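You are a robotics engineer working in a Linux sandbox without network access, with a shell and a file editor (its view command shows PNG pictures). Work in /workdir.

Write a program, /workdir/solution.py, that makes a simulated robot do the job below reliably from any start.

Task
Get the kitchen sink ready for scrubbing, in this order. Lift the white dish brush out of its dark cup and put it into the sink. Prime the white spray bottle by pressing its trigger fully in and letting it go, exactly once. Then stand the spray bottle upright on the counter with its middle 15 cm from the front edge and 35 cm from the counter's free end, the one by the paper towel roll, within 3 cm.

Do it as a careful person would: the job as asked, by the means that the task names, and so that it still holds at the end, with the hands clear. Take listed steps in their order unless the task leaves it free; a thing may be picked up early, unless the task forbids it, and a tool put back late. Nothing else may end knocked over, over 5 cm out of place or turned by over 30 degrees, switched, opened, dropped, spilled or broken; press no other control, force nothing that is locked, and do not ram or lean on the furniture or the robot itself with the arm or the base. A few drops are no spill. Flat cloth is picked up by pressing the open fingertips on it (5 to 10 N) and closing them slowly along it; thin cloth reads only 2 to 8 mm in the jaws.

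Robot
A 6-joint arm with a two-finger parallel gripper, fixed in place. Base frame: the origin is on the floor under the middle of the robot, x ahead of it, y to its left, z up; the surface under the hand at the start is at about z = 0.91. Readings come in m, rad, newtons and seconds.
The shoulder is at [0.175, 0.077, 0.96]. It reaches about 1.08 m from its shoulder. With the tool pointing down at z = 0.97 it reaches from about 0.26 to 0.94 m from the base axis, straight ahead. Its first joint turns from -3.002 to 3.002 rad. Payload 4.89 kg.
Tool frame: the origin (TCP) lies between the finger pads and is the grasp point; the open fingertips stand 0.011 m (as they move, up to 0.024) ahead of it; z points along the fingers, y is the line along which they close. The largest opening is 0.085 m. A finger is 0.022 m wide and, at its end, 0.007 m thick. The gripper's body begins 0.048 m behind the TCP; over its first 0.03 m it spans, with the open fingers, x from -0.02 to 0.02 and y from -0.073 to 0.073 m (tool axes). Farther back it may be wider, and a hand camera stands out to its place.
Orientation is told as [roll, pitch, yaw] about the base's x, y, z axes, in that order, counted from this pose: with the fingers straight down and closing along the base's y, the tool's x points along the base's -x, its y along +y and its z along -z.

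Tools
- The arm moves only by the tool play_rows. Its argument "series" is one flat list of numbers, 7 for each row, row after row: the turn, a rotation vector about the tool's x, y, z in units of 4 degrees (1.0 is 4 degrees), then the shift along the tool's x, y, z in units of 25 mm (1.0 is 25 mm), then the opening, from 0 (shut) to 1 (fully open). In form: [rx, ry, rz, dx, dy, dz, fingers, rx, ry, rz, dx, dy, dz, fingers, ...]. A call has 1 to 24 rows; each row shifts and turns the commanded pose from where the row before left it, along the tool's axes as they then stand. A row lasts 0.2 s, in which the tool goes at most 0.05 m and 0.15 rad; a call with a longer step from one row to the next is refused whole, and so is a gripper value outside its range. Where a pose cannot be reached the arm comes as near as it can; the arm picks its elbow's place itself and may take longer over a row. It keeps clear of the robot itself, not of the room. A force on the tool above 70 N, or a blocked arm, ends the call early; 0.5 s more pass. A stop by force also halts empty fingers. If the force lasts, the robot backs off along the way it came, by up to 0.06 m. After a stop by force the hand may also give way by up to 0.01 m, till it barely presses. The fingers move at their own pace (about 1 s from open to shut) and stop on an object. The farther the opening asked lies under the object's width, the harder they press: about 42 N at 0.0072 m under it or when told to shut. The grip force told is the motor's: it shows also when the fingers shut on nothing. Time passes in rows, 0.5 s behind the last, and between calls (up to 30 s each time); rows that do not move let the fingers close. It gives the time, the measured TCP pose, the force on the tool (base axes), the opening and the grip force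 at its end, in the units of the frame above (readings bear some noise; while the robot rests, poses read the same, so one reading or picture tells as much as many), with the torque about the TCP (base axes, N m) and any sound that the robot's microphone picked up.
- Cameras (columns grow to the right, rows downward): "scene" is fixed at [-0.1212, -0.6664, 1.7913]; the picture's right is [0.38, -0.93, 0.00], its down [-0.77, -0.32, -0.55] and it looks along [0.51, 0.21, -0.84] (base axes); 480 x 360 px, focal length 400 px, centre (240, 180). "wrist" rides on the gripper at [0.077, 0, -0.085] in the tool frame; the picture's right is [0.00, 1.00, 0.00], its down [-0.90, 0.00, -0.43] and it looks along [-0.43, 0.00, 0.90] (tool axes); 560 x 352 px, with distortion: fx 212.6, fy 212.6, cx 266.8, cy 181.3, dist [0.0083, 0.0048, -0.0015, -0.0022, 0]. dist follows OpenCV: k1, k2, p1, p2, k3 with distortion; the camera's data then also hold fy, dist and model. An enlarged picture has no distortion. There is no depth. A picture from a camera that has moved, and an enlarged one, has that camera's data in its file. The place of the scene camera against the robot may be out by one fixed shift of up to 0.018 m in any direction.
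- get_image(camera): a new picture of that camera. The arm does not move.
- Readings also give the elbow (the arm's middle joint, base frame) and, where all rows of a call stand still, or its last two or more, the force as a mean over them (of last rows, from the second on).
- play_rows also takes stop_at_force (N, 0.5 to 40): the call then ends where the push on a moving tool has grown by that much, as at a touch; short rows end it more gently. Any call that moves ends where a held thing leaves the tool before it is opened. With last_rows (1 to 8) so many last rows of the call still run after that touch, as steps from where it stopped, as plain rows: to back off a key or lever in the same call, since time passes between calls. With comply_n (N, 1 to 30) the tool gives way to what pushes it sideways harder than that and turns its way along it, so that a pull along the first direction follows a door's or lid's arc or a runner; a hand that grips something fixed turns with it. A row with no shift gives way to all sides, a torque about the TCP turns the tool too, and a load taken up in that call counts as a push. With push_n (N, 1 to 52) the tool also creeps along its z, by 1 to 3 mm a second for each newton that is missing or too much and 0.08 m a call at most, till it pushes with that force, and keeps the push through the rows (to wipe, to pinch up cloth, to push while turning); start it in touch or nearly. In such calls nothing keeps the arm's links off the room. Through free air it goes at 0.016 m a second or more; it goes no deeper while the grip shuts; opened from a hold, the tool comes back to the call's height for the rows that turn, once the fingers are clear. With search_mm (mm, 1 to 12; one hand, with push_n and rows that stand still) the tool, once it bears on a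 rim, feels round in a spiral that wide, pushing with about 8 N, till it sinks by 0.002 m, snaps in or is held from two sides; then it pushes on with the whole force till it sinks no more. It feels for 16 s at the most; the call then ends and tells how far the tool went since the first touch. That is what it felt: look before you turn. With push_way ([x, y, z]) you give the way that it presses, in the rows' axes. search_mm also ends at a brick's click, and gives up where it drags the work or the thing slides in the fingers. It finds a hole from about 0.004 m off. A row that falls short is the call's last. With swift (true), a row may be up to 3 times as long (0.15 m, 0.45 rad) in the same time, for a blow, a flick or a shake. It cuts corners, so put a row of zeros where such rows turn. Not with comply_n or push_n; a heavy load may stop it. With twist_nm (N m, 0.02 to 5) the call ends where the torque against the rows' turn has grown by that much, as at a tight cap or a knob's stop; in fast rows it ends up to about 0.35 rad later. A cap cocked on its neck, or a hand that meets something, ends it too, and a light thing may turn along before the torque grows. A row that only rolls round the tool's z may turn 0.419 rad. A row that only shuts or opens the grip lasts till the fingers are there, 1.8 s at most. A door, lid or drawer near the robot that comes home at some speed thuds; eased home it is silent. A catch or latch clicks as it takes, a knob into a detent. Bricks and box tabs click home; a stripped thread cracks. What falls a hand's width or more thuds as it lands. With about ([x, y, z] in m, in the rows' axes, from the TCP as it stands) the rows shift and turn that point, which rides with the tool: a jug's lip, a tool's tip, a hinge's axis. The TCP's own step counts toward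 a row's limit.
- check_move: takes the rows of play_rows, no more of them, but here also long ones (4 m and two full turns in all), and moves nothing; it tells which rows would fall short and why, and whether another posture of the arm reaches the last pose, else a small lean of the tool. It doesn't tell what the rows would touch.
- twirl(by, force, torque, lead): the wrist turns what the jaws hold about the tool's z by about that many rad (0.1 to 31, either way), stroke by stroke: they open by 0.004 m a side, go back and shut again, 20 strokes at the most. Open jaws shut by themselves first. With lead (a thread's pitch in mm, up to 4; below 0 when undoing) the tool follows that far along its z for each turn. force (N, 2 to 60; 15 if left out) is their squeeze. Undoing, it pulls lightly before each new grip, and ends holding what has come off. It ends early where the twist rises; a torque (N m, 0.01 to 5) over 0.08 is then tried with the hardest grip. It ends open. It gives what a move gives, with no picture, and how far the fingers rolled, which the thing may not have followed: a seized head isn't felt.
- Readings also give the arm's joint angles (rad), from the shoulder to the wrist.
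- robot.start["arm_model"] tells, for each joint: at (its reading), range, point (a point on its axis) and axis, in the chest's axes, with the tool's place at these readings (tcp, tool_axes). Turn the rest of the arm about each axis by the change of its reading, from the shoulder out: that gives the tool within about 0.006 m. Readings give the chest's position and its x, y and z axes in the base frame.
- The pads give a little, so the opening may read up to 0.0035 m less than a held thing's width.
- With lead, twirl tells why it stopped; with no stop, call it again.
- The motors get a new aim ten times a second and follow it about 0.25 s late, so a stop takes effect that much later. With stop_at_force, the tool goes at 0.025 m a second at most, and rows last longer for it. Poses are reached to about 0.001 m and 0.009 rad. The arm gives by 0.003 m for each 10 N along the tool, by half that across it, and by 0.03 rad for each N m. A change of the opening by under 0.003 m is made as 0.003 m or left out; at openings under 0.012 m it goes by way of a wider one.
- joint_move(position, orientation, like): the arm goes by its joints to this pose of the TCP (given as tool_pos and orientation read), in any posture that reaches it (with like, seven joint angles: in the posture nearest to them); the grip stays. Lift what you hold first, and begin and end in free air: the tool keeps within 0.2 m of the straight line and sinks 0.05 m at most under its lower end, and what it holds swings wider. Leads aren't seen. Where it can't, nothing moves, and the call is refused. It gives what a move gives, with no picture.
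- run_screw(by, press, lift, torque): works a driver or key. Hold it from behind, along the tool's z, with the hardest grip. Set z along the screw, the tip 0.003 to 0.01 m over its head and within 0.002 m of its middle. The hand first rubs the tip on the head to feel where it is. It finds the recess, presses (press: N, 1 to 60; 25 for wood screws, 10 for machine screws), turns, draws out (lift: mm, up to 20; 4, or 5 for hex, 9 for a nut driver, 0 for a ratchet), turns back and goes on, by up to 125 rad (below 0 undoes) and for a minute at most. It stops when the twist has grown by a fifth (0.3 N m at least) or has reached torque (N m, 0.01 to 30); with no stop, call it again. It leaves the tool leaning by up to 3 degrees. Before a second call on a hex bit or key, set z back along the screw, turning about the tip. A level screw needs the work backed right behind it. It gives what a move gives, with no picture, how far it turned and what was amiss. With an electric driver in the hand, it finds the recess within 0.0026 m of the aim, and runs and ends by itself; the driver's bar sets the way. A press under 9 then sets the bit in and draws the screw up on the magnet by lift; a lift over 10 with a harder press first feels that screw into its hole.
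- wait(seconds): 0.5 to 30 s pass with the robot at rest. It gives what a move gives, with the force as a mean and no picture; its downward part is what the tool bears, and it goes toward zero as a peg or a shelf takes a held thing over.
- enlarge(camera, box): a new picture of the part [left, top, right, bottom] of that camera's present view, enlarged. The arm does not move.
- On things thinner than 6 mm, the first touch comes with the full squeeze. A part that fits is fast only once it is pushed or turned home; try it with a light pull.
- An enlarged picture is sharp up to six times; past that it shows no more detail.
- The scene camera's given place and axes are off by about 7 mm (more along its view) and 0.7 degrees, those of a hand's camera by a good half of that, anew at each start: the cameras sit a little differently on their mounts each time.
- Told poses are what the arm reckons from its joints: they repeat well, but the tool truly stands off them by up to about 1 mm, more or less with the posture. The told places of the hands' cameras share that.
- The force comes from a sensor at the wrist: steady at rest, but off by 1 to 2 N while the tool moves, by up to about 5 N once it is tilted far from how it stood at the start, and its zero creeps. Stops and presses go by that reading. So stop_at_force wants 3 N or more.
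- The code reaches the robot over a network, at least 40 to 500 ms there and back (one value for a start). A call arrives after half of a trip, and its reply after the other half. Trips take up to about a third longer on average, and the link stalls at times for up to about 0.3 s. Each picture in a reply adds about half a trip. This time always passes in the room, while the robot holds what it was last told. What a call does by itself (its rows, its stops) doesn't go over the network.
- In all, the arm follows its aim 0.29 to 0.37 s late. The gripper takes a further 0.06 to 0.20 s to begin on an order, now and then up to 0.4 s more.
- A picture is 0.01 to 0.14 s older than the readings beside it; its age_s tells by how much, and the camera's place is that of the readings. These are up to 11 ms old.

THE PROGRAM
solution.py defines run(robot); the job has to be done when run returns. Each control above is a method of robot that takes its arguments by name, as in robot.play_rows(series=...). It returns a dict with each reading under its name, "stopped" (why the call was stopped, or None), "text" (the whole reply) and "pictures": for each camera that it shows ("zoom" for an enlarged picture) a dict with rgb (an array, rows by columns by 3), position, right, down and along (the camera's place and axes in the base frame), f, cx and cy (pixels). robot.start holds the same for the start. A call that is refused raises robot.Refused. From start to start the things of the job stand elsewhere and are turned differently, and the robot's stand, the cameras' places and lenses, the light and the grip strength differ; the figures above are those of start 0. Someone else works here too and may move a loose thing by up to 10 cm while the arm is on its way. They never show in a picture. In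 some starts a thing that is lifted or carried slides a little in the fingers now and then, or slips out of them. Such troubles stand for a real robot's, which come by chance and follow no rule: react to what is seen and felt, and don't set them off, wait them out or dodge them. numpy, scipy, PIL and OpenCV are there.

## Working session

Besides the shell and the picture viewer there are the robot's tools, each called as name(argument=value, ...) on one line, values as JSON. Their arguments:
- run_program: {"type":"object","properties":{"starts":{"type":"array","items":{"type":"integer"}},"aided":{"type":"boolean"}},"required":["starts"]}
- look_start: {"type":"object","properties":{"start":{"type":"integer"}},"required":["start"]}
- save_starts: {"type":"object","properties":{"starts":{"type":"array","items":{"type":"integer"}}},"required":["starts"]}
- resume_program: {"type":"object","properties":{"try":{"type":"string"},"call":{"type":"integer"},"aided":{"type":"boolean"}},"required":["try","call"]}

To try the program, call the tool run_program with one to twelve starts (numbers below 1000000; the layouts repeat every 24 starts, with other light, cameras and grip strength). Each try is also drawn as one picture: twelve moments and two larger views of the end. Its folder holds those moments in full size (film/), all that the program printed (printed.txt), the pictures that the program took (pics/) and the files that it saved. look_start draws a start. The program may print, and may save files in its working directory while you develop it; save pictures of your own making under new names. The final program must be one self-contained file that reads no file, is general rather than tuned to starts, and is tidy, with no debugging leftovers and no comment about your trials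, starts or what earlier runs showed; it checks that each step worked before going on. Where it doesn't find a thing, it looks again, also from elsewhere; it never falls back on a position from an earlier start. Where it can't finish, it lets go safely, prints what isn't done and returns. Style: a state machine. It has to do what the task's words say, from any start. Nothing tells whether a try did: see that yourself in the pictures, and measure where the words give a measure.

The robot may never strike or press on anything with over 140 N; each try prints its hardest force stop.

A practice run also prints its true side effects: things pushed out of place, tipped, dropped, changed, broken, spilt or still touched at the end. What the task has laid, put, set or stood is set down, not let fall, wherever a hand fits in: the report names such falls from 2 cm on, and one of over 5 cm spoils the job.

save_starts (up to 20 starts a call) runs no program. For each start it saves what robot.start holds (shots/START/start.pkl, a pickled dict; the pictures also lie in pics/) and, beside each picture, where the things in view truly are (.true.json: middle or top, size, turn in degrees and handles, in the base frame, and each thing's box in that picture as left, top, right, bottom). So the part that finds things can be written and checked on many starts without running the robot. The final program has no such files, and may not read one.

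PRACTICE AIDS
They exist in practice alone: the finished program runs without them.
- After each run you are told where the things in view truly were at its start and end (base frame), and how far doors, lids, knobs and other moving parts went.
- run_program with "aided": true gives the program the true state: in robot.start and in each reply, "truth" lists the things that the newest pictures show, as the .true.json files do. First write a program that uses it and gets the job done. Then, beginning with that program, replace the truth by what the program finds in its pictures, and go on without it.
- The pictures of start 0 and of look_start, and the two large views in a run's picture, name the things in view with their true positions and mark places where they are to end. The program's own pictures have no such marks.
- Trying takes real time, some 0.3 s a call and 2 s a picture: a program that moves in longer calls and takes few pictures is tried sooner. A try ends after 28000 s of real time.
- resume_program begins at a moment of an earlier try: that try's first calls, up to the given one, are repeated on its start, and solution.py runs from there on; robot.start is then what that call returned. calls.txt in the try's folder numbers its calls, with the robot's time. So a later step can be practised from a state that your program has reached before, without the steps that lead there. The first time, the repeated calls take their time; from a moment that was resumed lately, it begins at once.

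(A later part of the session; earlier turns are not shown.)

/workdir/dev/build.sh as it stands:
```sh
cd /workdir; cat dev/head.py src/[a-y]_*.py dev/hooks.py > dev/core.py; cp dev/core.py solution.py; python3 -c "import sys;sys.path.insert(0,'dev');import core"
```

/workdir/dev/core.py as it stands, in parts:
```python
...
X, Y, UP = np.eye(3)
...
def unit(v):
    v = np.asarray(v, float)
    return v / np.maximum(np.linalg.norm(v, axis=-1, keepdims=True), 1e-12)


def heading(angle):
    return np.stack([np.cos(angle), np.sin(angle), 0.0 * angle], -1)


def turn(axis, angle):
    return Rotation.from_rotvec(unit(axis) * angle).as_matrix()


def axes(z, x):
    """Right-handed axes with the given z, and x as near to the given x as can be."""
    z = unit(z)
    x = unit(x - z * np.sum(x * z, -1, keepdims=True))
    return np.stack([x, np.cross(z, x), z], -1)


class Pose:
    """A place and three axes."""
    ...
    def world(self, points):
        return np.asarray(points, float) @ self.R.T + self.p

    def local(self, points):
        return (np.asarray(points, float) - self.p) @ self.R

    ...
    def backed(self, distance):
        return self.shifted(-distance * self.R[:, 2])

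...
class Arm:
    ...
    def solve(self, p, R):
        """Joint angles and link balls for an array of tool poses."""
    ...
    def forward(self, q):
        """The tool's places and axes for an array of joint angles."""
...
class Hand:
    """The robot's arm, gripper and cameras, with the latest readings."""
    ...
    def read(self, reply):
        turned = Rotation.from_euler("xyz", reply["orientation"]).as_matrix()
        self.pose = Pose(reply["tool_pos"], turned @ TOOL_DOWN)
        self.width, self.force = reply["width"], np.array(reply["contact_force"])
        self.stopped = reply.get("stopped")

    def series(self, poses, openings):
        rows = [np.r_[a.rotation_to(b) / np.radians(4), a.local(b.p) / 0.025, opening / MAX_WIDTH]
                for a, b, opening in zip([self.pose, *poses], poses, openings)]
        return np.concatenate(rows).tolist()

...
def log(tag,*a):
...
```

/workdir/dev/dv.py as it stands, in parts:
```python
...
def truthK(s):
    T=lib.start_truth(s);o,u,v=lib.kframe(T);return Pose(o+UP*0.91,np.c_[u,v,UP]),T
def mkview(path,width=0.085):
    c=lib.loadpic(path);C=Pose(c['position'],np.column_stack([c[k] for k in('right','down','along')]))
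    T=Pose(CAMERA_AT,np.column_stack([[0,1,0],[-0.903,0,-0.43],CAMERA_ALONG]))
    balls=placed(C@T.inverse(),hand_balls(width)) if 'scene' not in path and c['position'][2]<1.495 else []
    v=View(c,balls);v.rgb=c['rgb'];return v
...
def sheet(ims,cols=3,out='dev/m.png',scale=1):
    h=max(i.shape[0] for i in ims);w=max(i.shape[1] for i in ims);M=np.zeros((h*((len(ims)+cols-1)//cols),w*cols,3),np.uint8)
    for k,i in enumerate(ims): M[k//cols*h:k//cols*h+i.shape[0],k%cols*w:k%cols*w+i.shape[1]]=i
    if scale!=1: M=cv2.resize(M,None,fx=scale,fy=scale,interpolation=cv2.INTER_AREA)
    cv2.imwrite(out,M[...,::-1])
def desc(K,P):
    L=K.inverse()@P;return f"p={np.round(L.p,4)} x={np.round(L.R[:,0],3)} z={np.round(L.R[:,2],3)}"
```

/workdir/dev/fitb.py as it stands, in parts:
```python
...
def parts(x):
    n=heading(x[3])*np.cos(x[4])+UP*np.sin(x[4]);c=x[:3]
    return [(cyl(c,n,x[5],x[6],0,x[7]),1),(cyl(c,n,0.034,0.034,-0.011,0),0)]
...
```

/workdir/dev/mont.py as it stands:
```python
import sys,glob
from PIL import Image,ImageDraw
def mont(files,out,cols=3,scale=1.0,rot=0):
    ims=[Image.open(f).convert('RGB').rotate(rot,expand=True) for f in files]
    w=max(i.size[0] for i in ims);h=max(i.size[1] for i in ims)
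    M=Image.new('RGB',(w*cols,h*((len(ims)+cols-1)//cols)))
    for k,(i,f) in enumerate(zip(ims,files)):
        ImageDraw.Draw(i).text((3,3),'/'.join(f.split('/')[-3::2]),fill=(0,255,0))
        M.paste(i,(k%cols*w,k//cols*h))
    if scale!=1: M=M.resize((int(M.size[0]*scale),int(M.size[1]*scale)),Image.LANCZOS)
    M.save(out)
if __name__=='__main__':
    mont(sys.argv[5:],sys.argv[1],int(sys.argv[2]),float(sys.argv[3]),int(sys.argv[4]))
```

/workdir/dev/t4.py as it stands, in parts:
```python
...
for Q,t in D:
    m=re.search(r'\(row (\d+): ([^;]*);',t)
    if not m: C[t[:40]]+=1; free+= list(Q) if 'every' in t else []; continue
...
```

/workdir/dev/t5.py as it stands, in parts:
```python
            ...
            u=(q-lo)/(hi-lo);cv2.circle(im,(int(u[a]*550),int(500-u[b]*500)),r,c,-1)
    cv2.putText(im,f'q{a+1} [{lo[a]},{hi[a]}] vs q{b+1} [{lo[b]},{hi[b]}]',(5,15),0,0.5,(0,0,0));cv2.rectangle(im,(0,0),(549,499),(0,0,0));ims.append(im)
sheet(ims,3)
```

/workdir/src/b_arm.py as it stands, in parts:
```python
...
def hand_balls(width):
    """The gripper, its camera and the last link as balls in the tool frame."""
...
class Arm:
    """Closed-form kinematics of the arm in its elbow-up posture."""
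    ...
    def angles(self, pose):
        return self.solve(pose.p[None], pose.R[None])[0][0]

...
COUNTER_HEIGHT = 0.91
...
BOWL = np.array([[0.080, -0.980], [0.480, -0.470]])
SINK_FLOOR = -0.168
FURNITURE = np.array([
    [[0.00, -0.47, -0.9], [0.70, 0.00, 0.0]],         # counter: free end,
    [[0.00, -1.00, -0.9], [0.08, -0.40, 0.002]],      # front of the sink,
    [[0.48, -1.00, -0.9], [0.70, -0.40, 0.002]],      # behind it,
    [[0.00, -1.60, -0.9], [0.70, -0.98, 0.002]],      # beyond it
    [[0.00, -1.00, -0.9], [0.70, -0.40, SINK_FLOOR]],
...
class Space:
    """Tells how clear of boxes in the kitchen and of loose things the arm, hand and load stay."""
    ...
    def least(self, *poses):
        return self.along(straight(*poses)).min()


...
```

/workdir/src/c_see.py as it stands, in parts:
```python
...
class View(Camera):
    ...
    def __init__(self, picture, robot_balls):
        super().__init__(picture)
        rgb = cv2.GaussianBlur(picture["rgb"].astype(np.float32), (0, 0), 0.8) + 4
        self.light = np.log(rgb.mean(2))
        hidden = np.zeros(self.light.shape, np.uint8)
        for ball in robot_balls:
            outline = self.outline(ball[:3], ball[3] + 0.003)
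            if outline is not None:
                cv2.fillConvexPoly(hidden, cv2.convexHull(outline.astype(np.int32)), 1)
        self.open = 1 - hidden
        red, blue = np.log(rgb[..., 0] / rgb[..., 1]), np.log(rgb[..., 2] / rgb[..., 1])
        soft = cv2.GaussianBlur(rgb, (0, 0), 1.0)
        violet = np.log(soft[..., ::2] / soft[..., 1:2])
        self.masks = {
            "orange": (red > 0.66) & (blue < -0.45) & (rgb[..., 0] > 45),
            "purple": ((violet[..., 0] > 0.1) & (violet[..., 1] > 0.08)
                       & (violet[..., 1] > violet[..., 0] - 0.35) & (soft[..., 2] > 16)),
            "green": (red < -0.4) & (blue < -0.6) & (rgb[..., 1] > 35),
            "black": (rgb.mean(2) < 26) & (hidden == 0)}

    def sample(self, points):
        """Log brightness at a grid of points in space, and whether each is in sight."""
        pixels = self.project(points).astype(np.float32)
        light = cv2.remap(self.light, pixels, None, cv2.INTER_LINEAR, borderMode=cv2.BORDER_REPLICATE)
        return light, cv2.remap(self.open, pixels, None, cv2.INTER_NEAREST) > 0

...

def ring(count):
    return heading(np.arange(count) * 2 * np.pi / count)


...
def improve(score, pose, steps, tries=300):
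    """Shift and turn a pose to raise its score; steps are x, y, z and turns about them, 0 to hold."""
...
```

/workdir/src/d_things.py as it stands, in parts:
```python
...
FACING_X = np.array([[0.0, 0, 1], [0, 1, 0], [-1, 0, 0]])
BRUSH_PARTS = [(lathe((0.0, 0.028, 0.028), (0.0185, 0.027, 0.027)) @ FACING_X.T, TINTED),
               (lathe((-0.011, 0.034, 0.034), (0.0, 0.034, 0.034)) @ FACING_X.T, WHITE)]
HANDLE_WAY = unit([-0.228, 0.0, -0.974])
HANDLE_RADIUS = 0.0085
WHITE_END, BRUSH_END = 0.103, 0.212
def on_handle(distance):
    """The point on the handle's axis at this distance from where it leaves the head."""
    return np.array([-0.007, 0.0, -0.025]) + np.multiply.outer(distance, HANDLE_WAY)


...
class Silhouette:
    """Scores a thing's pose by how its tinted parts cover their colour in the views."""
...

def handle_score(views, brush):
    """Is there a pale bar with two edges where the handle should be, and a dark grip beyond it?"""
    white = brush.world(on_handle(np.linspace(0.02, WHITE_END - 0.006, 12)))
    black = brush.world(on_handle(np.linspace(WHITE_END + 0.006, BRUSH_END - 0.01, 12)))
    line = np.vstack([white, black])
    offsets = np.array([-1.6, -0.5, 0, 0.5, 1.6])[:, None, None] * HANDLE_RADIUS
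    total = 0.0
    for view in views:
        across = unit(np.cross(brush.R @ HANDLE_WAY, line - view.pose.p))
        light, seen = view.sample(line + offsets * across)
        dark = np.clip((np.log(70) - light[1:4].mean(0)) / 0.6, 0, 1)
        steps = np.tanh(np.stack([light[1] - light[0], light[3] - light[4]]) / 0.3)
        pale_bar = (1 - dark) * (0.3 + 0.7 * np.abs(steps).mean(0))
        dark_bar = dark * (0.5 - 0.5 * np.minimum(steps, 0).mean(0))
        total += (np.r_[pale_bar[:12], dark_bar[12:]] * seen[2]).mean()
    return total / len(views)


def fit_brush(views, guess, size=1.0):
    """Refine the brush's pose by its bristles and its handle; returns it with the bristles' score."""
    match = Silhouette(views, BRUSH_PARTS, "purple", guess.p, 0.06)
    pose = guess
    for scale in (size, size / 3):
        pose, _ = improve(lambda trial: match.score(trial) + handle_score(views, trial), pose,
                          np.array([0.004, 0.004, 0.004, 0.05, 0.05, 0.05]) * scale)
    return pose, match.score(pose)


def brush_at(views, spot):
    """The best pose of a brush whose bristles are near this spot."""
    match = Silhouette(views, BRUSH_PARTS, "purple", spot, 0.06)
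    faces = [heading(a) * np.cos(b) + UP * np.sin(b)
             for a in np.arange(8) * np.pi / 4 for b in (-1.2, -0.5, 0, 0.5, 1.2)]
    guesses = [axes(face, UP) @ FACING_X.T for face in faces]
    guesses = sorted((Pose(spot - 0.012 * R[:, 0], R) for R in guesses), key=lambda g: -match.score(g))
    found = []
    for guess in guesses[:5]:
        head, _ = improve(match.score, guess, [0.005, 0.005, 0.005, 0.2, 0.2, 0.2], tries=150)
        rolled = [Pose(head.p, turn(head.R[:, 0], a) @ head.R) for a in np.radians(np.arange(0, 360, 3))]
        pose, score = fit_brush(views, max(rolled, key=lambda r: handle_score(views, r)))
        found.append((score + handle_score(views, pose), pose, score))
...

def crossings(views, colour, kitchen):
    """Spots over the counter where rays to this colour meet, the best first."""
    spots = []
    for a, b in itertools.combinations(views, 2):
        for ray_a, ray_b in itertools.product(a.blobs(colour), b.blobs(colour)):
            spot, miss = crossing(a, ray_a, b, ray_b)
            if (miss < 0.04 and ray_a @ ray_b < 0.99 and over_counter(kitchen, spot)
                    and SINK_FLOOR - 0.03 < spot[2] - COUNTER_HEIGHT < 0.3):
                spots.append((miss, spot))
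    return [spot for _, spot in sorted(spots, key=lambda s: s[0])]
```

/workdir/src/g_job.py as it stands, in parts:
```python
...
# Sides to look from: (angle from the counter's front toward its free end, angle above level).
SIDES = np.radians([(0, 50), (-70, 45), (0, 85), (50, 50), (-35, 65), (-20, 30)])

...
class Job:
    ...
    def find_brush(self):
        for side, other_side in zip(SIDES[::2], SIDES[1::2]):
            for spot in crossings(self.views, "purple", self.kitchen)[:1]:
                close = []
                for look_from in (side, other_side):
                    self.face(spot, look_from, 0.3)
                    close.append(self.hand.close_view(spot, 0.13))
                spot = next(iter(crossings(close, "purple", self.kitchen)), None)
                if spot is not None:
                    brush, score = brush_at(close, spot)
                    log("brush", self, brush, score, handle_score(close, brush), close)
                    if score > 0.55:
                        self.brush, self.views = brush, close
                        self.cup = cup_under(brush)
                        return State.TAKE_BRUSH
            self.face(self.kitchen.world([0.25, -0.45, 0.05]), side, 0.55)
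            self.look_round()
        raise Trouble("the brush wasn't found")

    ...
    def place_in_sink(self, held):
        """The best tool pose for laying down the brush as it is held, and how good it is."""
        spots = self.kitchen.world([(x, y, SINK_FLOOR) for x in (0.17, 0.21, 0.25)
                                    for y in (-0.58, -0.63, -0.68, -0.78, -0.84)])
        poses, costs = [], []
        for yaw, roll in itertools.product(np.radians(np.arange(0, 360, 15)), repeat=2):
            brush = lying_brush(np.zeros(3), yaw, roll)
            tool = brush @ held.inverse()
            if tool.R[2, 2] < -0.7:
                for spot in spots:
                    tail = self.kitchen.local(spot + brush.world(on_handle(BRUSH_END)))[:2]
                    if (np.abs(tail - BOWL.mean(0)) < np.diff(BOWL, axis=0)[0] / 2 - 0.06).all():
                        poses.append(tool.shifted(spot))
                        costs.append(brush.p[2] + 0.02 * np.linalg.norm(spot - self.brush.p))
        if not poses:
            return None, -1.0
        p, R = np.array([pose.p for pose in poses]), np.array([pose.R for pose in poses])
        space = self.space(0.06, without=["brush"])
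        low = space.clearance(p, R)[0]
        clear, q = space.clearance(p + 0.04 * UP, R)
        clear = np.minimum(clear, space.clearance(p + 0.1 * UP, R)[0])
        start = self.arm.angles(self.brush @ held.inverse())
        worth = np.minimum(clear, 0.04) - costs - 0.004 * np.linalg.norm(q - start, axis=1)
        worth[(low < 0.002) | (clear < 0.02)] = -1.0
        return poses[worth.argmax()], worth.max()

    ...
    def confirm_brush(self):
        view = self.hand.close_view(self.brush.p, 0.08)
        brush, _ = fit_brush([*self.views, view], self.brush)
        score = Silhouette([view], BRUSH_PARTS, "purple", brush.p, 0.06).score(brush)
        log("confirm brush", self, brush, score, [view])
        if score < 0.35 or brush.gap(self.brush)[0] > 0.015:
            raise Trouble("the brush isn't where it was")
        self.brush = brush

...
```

View /workdir/dev/m.png

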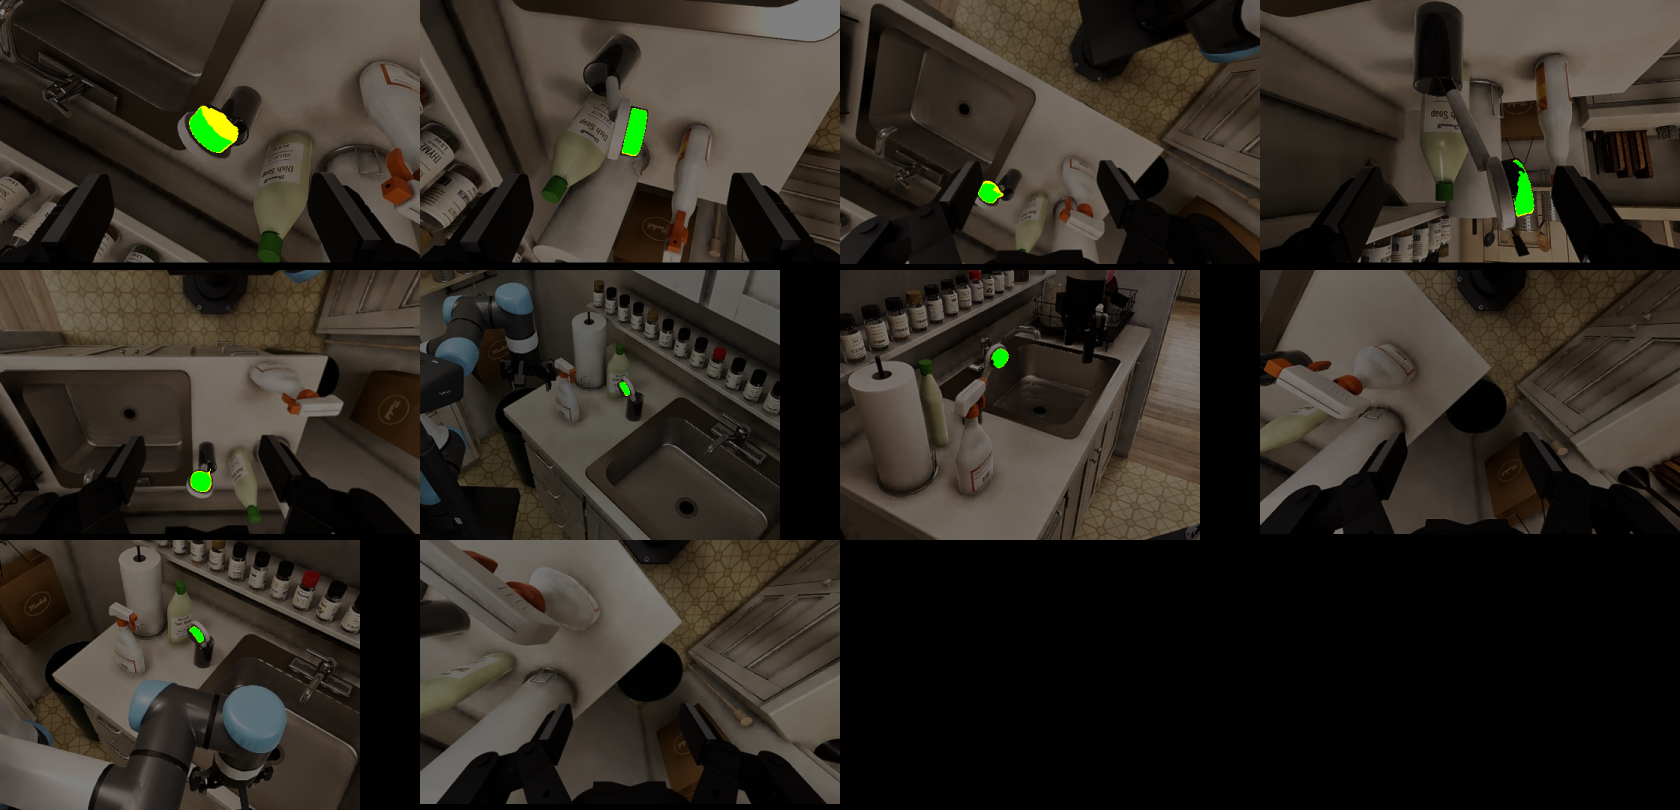

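```bash
cd /workdir && python3 - <<'E'
p='src/c_see.py';s=open(p).read()
old=s[s.index('        red, blue = np.log'):s.index('    def sample(')]
s=s.replace(old,'''        red, blue = tints(rgb)
        soft_red, soft_blue = tints(cv2.GaussianBlur(rgb, (0, 0), 0.9))
        self.masks = {
            "orange": (red > 0.58) & (blue < -0.33) & (rgb[..., 0] > 45),
            "purple": ((soft_red > 0.03) & (soft_blue > 0.11) & (soft_red < soft_blue + 0.2)
                       & (rgb[..., 2] > 16)),
            "green": (red < -0.48) & (blue < -0.5) & (rgb[..., 1] > 35),
            "black": (rgb.mean(2) < 26) & (hidden == 0)}

''')
s=s.replace('''def ring(count):''','''def tints(rgb):
    """Log red and log blue against green, less the cast of the picture's pale parts."""
    tint = np.log(rgb[..., ::2] / rgb[..., 1:2])
    pale = (rgb[..., 1] >= np.percentile(rgb[..., 1], 70)) & (np.abs(tint).max(2) < 0.3)
    cast = np.median(tint[pale], axis=0) if pale.any() else 0.0
    return np.moveaxis(tint - cast, 2, 0)


def ring(count):''')
open(p,'w').write(s)

p='src/d_things.py';s=open(p).read()
old=s[s.index('def handle_score('):s.index('def crossings(')]
s=s.replace(old,'''def handle_score(views, brush):
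    """Is there a pale bar with two edges where the handle should be, and a dark grip beyond it?"""
    white = brush.world(on_handle(np.linspace(0.02, WHITE_END - 0.006, 12)))
    black = brush.world(on_handle(np.linspace(WHITE_END + 0.006, BRUSH_END - 0.01, 12)))
    line = np.vstack([white, black])
    offsets = np.array([-1.6, -0.5, 0, 0.5, 1.6])[:, None, None] * HANDLE_RADIUS
    total = 0.0
    for view in views:
        rays, to_head = unit(line - view.pose.p), brush.p - view.pose.p
        light, seen = view.sample(line + offsets * unit(np.cross(brush.R @ HANDLE_WAY, rays)))
        beside_head = np.linalg.norm(np.cross(rays, to_head), axis=1) > 0.03
        dark = np.clip((np.log(70) - light[1:4].mean(0)) / 0.6, 0, 1)
        steps = np.tanh(np.stack([light[1] - light[0], light[3] - light[4]]) / 0.3)
        pale_bar = (1 - dark) * (0.3 + 0.7 * np.abs(steps).mean(0))
        dark_bar = dark * (0.5 - 0.5 * np.minimum(steps, 0).mean(0))
        total += np.where(seen[2] & beside_head, np.r_[pale_bar[:12], dark_bar[12:]], 0.3).mean()
    return total / len(views)


def in_bowl(kitchen, point, margin=0.0):
    flat = kitchen.local(point)[:2]
    return bool(((flat > BOWL[0] + margin) & (flat < BOWL[1] - margin)).all())


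def ground(kitchen, point):
    """The height of the top that lies under a point."""
    return COUNTER_HEIGHT + SINK_FLOOR * in_bowl(kitchen, point)


def unrest(brush, kitchen):
    """How far the brush is from resting on its head or on its tail."""
    head, tail = (p[2] - ground(kitchen, p) for p in (brush.p, brush.world(on_handle(BRUSH_END))))
    return max(0, min(head - 0.05, tail - 0.04)) + max(0, -min(head, tail))


def fit_brush(views, guess, kitchen):
    """Refine the brush's pose by its bristles and its handle; returns it with its score."""
    match = Silhouette(views, BRUSH_PARTS, "purple", guess.p, 0.06)
    pose, score = guess, 0.0
    for scale in (1.0, 0.3):
        pose, score = improve(lambda b: match.score(b) + handle_score(views, b) - 5 * unrest(b, kitchen),
                              pose, np.array([0.004, 0.004, 0.004, 0.05, 0.05, 0.05]) * scale)
    return pose, score


def brush_at(views, spot, kitchen):
    """The best pose of a brush whose bristles are near this spot, with its score."""
    match = Silhouette(views, BRUSH_PARTS, "purple", spot, 0.06)
    faces = [heading(a) * np.cos(b) + UP * np.sin(b)
             for a in np.arange(8) * np.pi / 4 for b in (-1.2, -0.5, 0, 0.5, 1.2)]
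    guesses = [Pose(spot - 0.012 * face, axes(face, UP) @ FACING_X.T) for face in faces]
    found = []
    for guess in sorted(guesses, key=match.score)[-6:]:
        head, _ = improve(match.score, guess, [0.005, 0.005, 0.005, 0.2, 0.2, 0.2], tries=200)
        rolled = [Pose(head.p, turn(head.R[:, 0], a) @ head.R) for a in np.radians(np.arange(0, 360, 3))]
        best = max(rolled, key=lambda b: handle_score(views, b) - 5 * unrest(b, kitchen))
        found.append(fit_brush(views, best, kitchen))
    return max(found, key=lambda f: f[1])


''')
open(p,'w').write(s)
p='src/g_job.py';s=open(p).read()
s=s.replace('brush_at(close, spot)','brush_at(close, spot, self.kitchen)').replace('if score > 0.55:\n                        self.brush','if score > 0.95:\n                        self.brush').replace('fit_brush([*self.views, view], self.brush)','fit_brush([*self.views, view], self.brush, self.kitchen)')
s=s.replace("SIDES = np.radians([(0, 50), (-70, 45), (0, 85), (50, 50), (-35, 65), (-20, 30)])","SIDES = np.radians([(20, 30), (-65, 35), (0, 85), (55, 45), (-35, 60), (-10, 20)])")
s=s.replace('''                    tail = self.kitchen.local(spot + brush.world(on_handle(BRUSH_END)))[:2]
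                    if (np.abs(tail - BOWL.mean(0)) < np.diff(BOWL, axis=0)[0] / 2 - 0.06).all():''','''                    if in_bowl(self.kitchen, spot + brush.world(on_handle(BRUSH_END)), 0.06):''')
open(p,'w').write(s)
E
sh dev/build.sh; cat > dev/t8.py <<'E'
from dv import *
K,T=truthK(0)
V=[mkview('runs/014_start0/pics/'+x) for x in('010_zoom','014_zoom')]
t=time.time();sp=crossings(V,'purple',K);print(K.local(sp));p,s=brush_at(V,sp[0],K);print(desc(K,p),s,handle_score(V,p),time.time()-t)
E
python3 dev/t8.py
```

```text
[[ 0.26278032 -0.40061586  0.22374963]]
p=[ 0.2737 -0.4005  0.2241] x=[-0.961  0.203 -0.189] z=[-0.207 -0.07   0.976] 1.5763191606026687 0.6711344468096893 1.3368444442749023
```

run_program(starts=[0], aided=true)

```text
start 0: the program ran to its end; ended at 82 s after 44 calls; force stops 0; side effects: none; picture: runs/015_start0/film.png
truly, at the start (base frame, m): dish brush middle [0.429, -0.577, 1.044], turned -146.0 degrees; kitchen sink middle [0.166, -0.795, 0.826], turned -45.0 degrees; spray bottle trigger middle [0.456, -0.385, 1.135], turned to -0.0 degrees (shut 0.0, open 20.0); spray bottle middle [0.482, -0.36, 1.045], turned 45.0 degrees; kitchen counter top [0.431, -0.346, 0.91], turned -45.0 degrees; paper towel roll middle [0.665, -0.422, 1.058], turned -45.0 degrees; oregano jar middle [0.673, -0.548, 1.25], turned -166.0 degrees; turmeric jar middle [0.626, -0.595, 1.25], turned -156.0 degrees; cumin jar middle [0.719, -0.502, 1.25], turned -133.0 degrees; cinnamon jar middle [0.579, -0.642, 1.25], turned -145.0 degrees; paprika jar middle [0.766, -0.455, 1.25], turned -97.0 degrees; dish soap bottle middle [0.579, -0.537, 1.035], turned -75.0 degrees; thyme jar middle [0.533, -0.688, 1.25], turned -103.0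 degrees; paper towel stand middle [0.662, -0.421, 1.075], turned 155.0 degrees; chili jar middle [0.486, -0.735, 1.25], turned -148.0 degrees; brush cup middle [0.469, -0.6, 0.96], turned -45.0 degrees
truly, at the end (base frame, m): dish brush middle [0.075, -0.793, 0.771], turned 122.0 degrees; kitchen sink middle [0.166, -0.795, 0.826], turned -45.0 degrees; spray bottle trigger middle [0.456, -0.385, 1.135], turned to -0.0 degrees (shut 0.0, open 20.0); spray bottle middle [0.482, -0.36, 1.045], turned 45.0 degrees; kitchen counter top [0.431, -0.346, 0.91], turned -45.0 degrees; paper towel roll middle [0.665, -0.422, 1.058], turned -45.0 degrees; cumin jar middle [0.719, -0.502, 1.25], turned -133.0 degrees; oregano jar middle [0.673, -0.548, 1.25], turned -166.0 degrees; paprika jar middle [0.766, -0.455, 1.25], turned -97.0 degrees; turmeric jar middle [0.626, -0.595, 1.25], turned -156.0 degrees; dish soap bottle middle [0.579, -0.537, 1.035], turned -75.0 degrees; cinnamon jar middle [0.579, -0.642, 1.25], turned -145.0 degrees; paper towel stand middle [0.662, -0.421, 1.075], turned 155.0 degrees; thyme jar middle [0.533, -0.688, 1.25], turned -103.0 degrees
truly, parts that move: spray bottle trigger turns from 0 (shut) to 20 (open) degrees: -0 at the start, -0 to -0 on the way, -0 at the end; faucet spout turns from -35 (shut) to 35 (open) degrees: 0 at the start, 0 to 0 on the way, 0 at the end; faucet lever turns from 0 (shut) to 30 (open) degrees: -0 at the start, -0 to -0 on the way, -0 at the end
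STATE SURVEY cpu 0
edges {'front': 0.74, 'end': 0.14, 'rim': 1.35}
edges {'front': 0.74, 'end': 0.14, 'rim': 1.35}
STATE FIND_BRUSH cpu 3
brush p=[0.277, -0.395, 0.222] x=[-0.95, 0.24, -0.2] z=[-0.24, -0.14, 0.96] 1.6501 0.7252
STATE TAKE_BRUSH cpu 4
grasp p=[0.274, -0.39, 0.225] x=[-0.31, -0.66, 0.68] z=[-0.03, -0.71, -0.7] 0.0400 -0.0105
confirm brush p=[0.277, -0.395, 0.222] x=[-0.95, 0.23, -0.21] z=[-0.24, -0.13, 0.96] 0.7945
confirm brush p=[0.277, -0.395, 0.222] x=[-0.95, 0.23, -0.21] z=[-0.25, -0.13, 0.96] 0.8480
gripped 0.0320 [0.5, 1.3, 1.1]
drawn 0.0320 [0.3, 1.2, 0.3]
STATE LAY_BRUSH cpu 7
place p=[0.215, -0.676, -0.133] x=[-0.44, 0.84, -0.32] z=[-0.3, -0.47, -0.83] -0.0105
touched 0.0071 [-0.7, 1.5, 0.6] 0.0320
STATE CHECK_BRUSH cpu 10
STATE FIND_BOTTLE cpu 10
bottle p=[0.201, -0.184, -0.002] x=[-0.04, -1.0, 0.0] z=[0.0, 0.0, 1.0] 0.7695
STATE PRIME cpu 12
grasp p=[0.199, -0.199, 0.197] x=[-0.57, 0.02, -0.82] z=[0.82, -0.03, -0.57] 0.0023
PRIME: no room at the trigger
```

```bash
cd /workdir && ls runs/015_start0/pics | grep png | tr '\n' ' '; python3 dev/mont.py dev/m.png 3 1 0 runs/015_start0/ov0*.jpg $(ls runs/015_start0/pics/*_{scene,wrist}.png | sort | tail -6)
```

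```text
000_scene.png 000_wrist.png 003_wrist.png 007_wrist.png 010_zoom.png 014_zoom.png 018_zoom.png 020_zoom.png 031_scene.png 032_wrist.png 042_scene.png 043_wrist.png 046_scene.png 047_wrist.png 051_zoom.png 054_zoom.png 
```

View /workdir/dev/m.png

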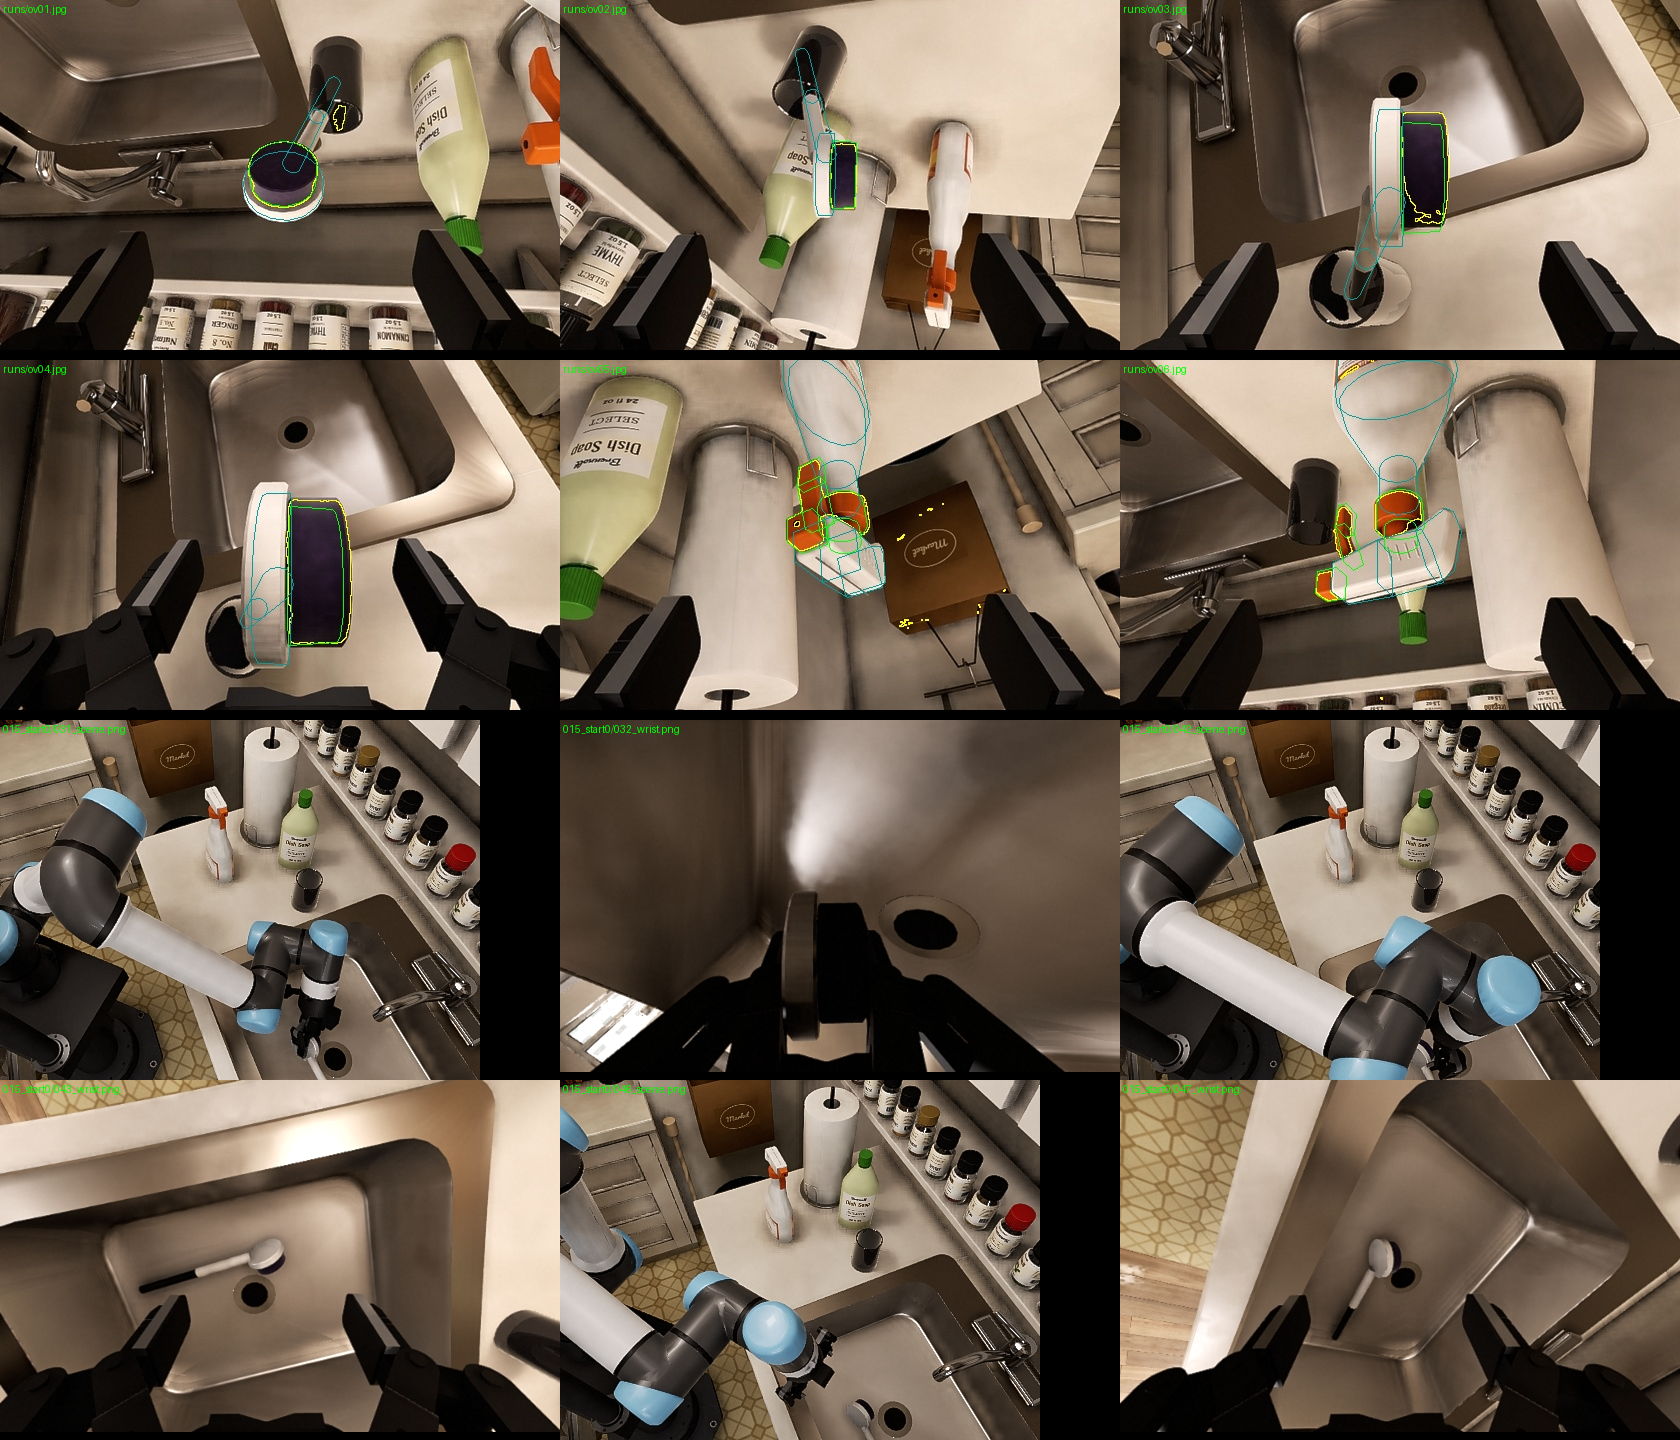

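```bash
cd /workdir && cat > dev/t9.py <<'E'
from dv import *
np.set_printoptions(linewidth=200,suppress=True)
for s in (0,9,13,6):
    K,T=truthK(s);st=pickle.load(open(f'shots/{s}/start.pkl','rb'));arm=Arm(st)
    c=np.array(T['spray bottle']['centre']);B=Pose([c[0],c[1],0.91],K.R@turn(UP,-np.pi/2))
    print(s,K.local(B.p).round(3),K.local([0,0,0]).round(2),arm.limits.round(2).tolist() if s==0 else '')
    sp=Space(arm,K,FURNITURE,[],hand_balls(0.085))
    for tilt in(15,25,35,45):
      for flip in(-1,1):
        t=np.radians(tilt);g=B@Pose([0.015,0,0.196],axes(np.cos(t)*Y-np.sin(t)*UP,flip*UP))
        print('  ',tilt,flip,[(round(sp.least(P),3),arm.angles(P).round(2).tolist()) for P in(g.backed(0.08),g)])
E
python3 dev/t9.py
```

```text
0 [ 0.196 -0.194  0.   ] [-0.4  -0.28 -0.91] [[-2.02, 2.97], [-1.66, 1.95], [0.15, 2.35], [-1.15, 4.76], [0.25, 2.8], [-3.05, 3.05]]
   15 -1 [(np.float64(-0.05), [-1.25, -0.24, 2.6, 3.64, 1.12, -0.13]), (np.float64(-0.016), [-1.13, 0.06, 2.43, 3.78, 1.24, -0.09])]
   15 1 [(np.float64(-0.05), [-1.25, -0.24, 2.6, 3.64, 1.12, 3.01]), (np.float64(-0.016), [-1.13, 0.06, 2.43, 3.78, 1.24, 3.05])]
   25 -1 [(np.float64(-0.027), [-1.21, -0.37, 2.49, 3.21, 1.19, -0.19]), (np.float64(-0.005), [-1.11, -0.06, 2.38, 3.43, 1.28, -0.14])]
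   25 1 [(np.float64(-0.027), [-1.21, -0.37, 2.49, 3.21, 1.19, 2.95]), (np.float64(-0.005), [-1.11, -0.06, 2.38, 3.43, 1.28, 3.0])]
   35 -1 [(np.float64(0.002), [-1.16, -0.41, 2.34, 2.86, 1.26, -0.22]), (np.float64(0.012), [-1.09, -0.13, 2.29, 3.09, 1.32, -0.18])]
   35 1 [(np.float64(0.002), [-1.16, -0.41, 2.34, 2.86, 1.26, 2.92]), (np.float64(0.012), [-1.09, -0.13, 2.29, 3.09, 1.32, 2.96])]
   45 -1 [(np.float64(0.034), [-1.12, -0.38, 2.18, 2.56, 1.34, -0.24]), (np.float64(0.034), [-1.07, -0.16, 2.18, 2.79, 1.37, -0.2])]
   45 1 [(np.float64(0.031), [-1.12, -0.38, 2.18, 2.56, 1.34, 2.9]), (np.float64(0.023), [-1.07, -0.16, 2.18, 2.79, 1.37, 2.94])]
9 [ 0.047 -0.19   0.   ] [-0.4  -0.28 -0.91] 
   15 -1 [(np.float64(-0.091), [-0.79, -1.43, 2.8, 2.59, 0.81, -0.26]), (np.float64(-0.093), [-0.45, -0.57, 2.82, 3.53, 1.14, -0.12])]
   15 1 [(np.float64(-0.091), [-0.79, -1.43, 2.8, 2.59, 0.81, 2.88]), (np.float64(-0.093), [-0.45, -0.57, 2.82, 3.53, 1.14, 3.02])]
   25 -1 [(np.float64(-0.055), [-0.9, -1.45, 2.62, 2.1, 0.78, -0.49]), (np.float64(-0.072), [-0.4, -0.7, 2.71, 3.11, 1.21, -0.18])]
   25 1 [(np.float64(-0.055), [-0.9, -1.45, 2.62, 2.1, 0.78, 2.65]), (np.float64(-0.072), [-0.4, -0.7, 2.71, 3.11, 1.21, 2.97])]
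   35 -1 [(np.float64(-0.032), [-0.65, -1.18, 2.51, 2.18, 1.05, -0.41]), (np.float64(-0.048), [-0.34, -0.73, 2.59, 2.79, 1.29, -0.2])]
   35 1 [(np.float64(-0.032), [-0.65, -1.18, 2.51, 2.18, 1.05, 2.73]), (np.float64(-0.048), [-0.34, -0.73, 2.59, 2.79, 1.29, 2.94])]
   45 -1 [(np.float64(-0.004), [-0.43, -0.96, 2.37, 2.15, 1.27, -0.31]), (np.float64(-0.023), [-0.29, -0.69, 2.47, 2.54, 1.37, -0.21])]
   45 1 [(np.float64(-0.004), [-0.43, -0.96, 2.37, 2.15, 1.27, 2.83]), (np.float64(-0.023), [-0.29, -0.69, 2.47, 2.54, 1.37, 2.93])]
13 [ 0.159 -0.193  0.   ] [-0.35 -0.18 -0.91] 
   15 -1 [(np.float64(-0.078), [-2.11, -0.98, 2.74, 2.5, 0.36, -0.8]), (np.float64(-0.06), [-1.66, -0.21, 2.65, 3.61, 0.73, -0.3])]
   15 1 [(np.float64(-0.078), [-2.11, -0.98, 2.74, 2.5, 0.36, 2.34]), (np.float64(-0.06), [-1.66, -0.21, 2.65, 3.61, 0.73, 2.84])]
   25 -1 [(np.float64(-0.048), [-1.96, -0.9, 2.59, 2.38, 0.58, -0.79]), (np.float64(-0.044), [-1.61, -0.37, 2.57, 3.17, 0.84, -0.43])]
   25 1 [(np.float64(-0.048), [-1.96, -0.9, 2.59, 2.38, 0.58, 2.35]), (np.float64(-0.044), [-1.61, -0.37, 2.57, 3.17, 0.84, 2.71])]
   35 -1 [(np.float64(-0.017), [-1.79, -0.79, 2.44, 2.3, 0.81, -0.74]), (np.float64(-0.022), [-1.54, -0.43, 2.46, 2.83, 0.97, -0.5])]
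   35 1 [(np.float64(-0.017), [-1.79, -0.79, 2.44, 2.3, 0.81, 2.41]), (np.float64(-0.022), [-1.54, -0.43, 2.46, 2.83, 0.97, 2.64])]
   45 -1 [(np.float64(0.014), [-1.64, -0.67, 2.28, 2.19, 1.01, -0.68]), (np.float64(0.002), [-1.48, -0.43, 2.34, 2.57, 1.1, -0.53])]
   45 1 [(np.float64(0.014), [-1.64, -0.67, 2.28, 2.19, 1.01, 2.46]), (np.float64(0.002), [-1.48, -0.43, 2.34, 2.57, 1.1, 2.61])]
6 [ 0.134 -0.2    0.   ] [-0.4  -0.28 -0.91] 
   15 -1 [(np.float64(-0.08), [-1.49, -0.59, 2.75, 3.4, 0.9, -0.22]), (np.float64(-0.049), [-1.24, -0.11, 2.59, 3.76, 1.13, -0.13])]
   15 1 [(np.float64(-0.08), [-1.49, -0.59, 2.75, 3.4, 0.9, 2.93]), (np.float64(-0.049), [-1.24, -0.11, 2.59, 3.76, 1.13, 3.02])]
   25 -1 [(np.float64(-0.051), [-1.4, -0.68, 2.6, 2.97, 1.02, -0.29]), (np.float64(-0.035), [-1.21, -0.26, 2.53, 3.37, 1.18, -0.19])]
   25 1 [(np.float64(-0.051), [-1.4, -0.68, 2.6, 2.97, 1.02, 2.85]), (np.float64(-0.035), [-1.21, -0.26, 2.53, 3.37, 1.18, 2.95])]
   35 -1 [(np.float64(-0.019), [-1.31, -0.66, 2.44, 2.67, 1.15, -0.32]), (np.float64(-0.015), [-1.18, -0.33, 2.43, 3.02, 1.25, -0.24])]
   35 1 [(np.float64(-0.019), [-1.31, -0.66, 2.44, 2.67, 1.15, 2.82]), (np.float64(-0.015), [-1.18, -0.33, 2.43, 3.02, 1.25, 2.91])]
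   45 -1 [(np.float64(0.014), [-1.23, -0.59, 2.28, 2.43, 1.26, -0.33]), (np.float64(0.008), [-1.14, -0.34, 2.31, 2.72, 1.32, -0.26])]
   45 1 [(np.float64(0.014), [-1.23, -0.59, 2.28, 2.43, 1.26, 2.82]), (np.float64(0.008), [-1.14, -0.34, 2.31, 2.72, 1.32, 2.88])]
```

```bash
cd /workdir && cat > solution.py <<'E'
import sys; sys.path.insert(0,'/workdir/dev')
from core import *
def run(robot):
    print(robot.start['arm_model']['range'])
    h=Hand(robot);arm=h.arm;arm.limits[2,1]=3.0;rng=np.random.default_rng(2);q0=arm.angles(h.pose);out=[]
    n=0
    while n<400:
        via=np.array([rng.uniform(-1.4,-0.2),rng.uniform(-0.4,0.2),rng.uniform(1.6,1.9),rng.uniform(1.6,2.4),rng.uniform(1.2,1.9),rng.uniform(-2,2)])
        q=np.array([rng.uniform(-1.9,0.3),rng.uniform(-1.4,0.4),rng.uniform(2.1,2.9),rng.uniform(1.2,3.9),rng.uniform(0.5,2.4),via[5]+rng.uniform(-1,1)])
        Q=np.vstack([np.linspace(q0,via,7)[1:],np.linspace(via,q,19)[1:]])
        p,R=arm.forward(Q)
        if p[:,2].min()<1.0 or p[-1,2]>1.35 or R[-1,2,2]>-0.15 or np.hypot(p[-1,0],p[-1,1])<0.22 or np.abs(arm.solve(p,R)[0]-Q).max()>0.01: continue
        n+=1
        try: t=robot.check_move(series=h.series([Pose(a,b) for a,b in zip(p,R)],[0.085]*24))['text']
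        except robot.Refused as e: t='refused '+str(e)
        out.append((Q,t))
    pickle.dump(out,open('oracle.pkl','wb'))
E
```

```text
(no output)
```

run_program(starts=[0], aided=true)

```text
start 0: the program ran to its end; ended at 64 s after 400 calls; force stops 0; side effects: none; picture: runs/016_start0/film.png
truly, at the start (base frame, m): dish brush middle [0.429, -0.577, 1.044], turned -146.0 degrees; kitchen sink middle [0.166, -0.795, 0.826], turned -45.0 degrees; spray bottle trigger middle [0.456, -0.385, 1.135], turned to -0.0 degrees (shut 0.0, open 20.0); spray bottle middle [0.482, -0.36, 1.045], turned 45.0 degrees; kitchen counter top [0.431, -0.346, 0.91], turned -45.0 degrees; paper towel roll middle [0.665, -0.422, 1.058], turned -45.0 degrees; oregano jar middle [0.673, -0.548, 1.25], turned -166.0 degrees; turmeric jar middle [0.626, -0.595, 1.25], turned -156.0 degrees; cumin jar middle [0.719, -0.502, 1.25], turned -133.0 degrees; cinnamon jar middle [0.579, -0.642, 1.25], turned -145.0 degrees; paprika jar middle [0.766, -0.455, 1.25], turned -97.0 degrees; dish soap bottle middle [0.579, -0.537, 1.035], turned -75.0 degrees; thyme jar middle [0.533, -0.688, 1.25], turned -103.0 degrees; paper towel stand middle [0.662, -0.421, 1.075], turned 155.0 degrees; chili jar middle [0.486, -0.735, 1.25], turned -148.0 degrees; brush cup middle [0.469, -0.6, 0.96], turned -45.0 degrees
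truly, at the end (base frame, m): dish brush middle [0.429, -0.577, 1.044], turned -146.0 degrees; kitchen sink middle [0.166, -0.795, 0.826], turned -45.0 degrees; spray bottle trigger middle [0.456, -0.385, 1.135], turned to -0.0 degrees (shut 0.0, open 20.0); spray bottle middle [0.482, -0.36, 1.045], turned 45.0 degrees; kitchen counter top [0.431, -0.346, 0.91], turned -45.0 degrees; paper towel roll middle [0.665, -0.422, 1.058], turned -45.0 degrees; oregano jar middle [0.673, -0.548, 1.25], turned -166.0 degrees; turmeric jar middle [0.626, -0.595, 1.25], turned -156.0 degrees; cumin jar middle [0.719, -0.502, 1.25], turned -133.0 degrees; cinnamon jar middle [0.579, -0.642, 1.25], turned -145.0 degrees; paprika jar middle [0.766, -0.455, 1.25], turned -97.0 degrees; dish soap bottle middle [0.579, -0.537, 1.035], turned -75.0 degrees; thyme jar middle [0.533, -0.688, 1.25], turned -103.0 degrees; paper towel stand middle [0.662, -0.421, 1.075], turned 155.0 degrees; chili jar middle [0.486, -0.735, 1.25], turned -148.0 degrees; brush cup middle [0.469, -0.6, 0.96], turned -45.0 degrees
truly, parts that move: spray bottle trigger turns from 0 (shut) to 20 (open) degrees: -0 at the start, -0 to -0 on the way, -0 at the end
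[[-2.96706, 2.96706], [-1.65806, 1.95477], [0.0, 0.0], [0.03491, 2.86234], [-1.15192, 4.76475], [-2.96706, 2.96706], [-3.05433, 3.05433]]
```

```bash
cd /workdir && cat > dev/t10.py <<'E'
from dv import *
import re,collections
D=pickle.load(open('runs/016_start0/oracle.pkl','rb'))
C=collections.Counter();free=[];hit=[];kinds=[]
for Q,t in D:
    m=re.search(r'\(row (\d+): ([^;]*);',t)
    if not m: C[t[:40]]+=1; free+= list(Q) if 'every' in t else []; continue
    C[m.group(2)]+=1;i=int(m.group(1))-1
    free+=list(Q[:i]);hit.append(Q[i]);kinds.append(m.group(2))
print(C)
free=np.array(free);hit=np.array(hit);kinds=np.array(kinds)
pickle.dump((free,hit,kinds),open('dev/oracle3.pkl','wb'))
ims=[]
lo=np.array([-2,-1.5,1.5,1,0.3,-3.1]);hi=np.array([0.5,0.5,3,4,2.6,3.1])
for a,b in((0,1),(1,2),(2,3),(2,4),(3,4),(0,2)):
    im=np.full((400,500,3),255,np.uint8)
    for Q,c,r in((free,(0,180,0),1),(hit[np.char.find(kinds,'body')>=0],(255,0,0),3),(hit[np.char.find(kinds,'body')<0],(0,0,255),3)):
        for q in Q:
            u=(q-lo)/(hi-lo);cv2.circle(im,(int(u[a]*500),int(400-u[b]*400)),r,c,-1)
    cv2.putText(im,f'q{a+1} [{lo[a]},{hi[a]}] vs q{b+1} [{lo[b]},{hi[b]}]',(5,15),0,0.5,(0,0,0));cv2.rectangle(im,(0,0),(499,399),(0,0,0));ims.append(im)
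sheet(ims,3)
E
python3 dev/t10.py
```

```text
Counter({'every row is in reach': 364, "the arm would meet the robot's body": 36})
```

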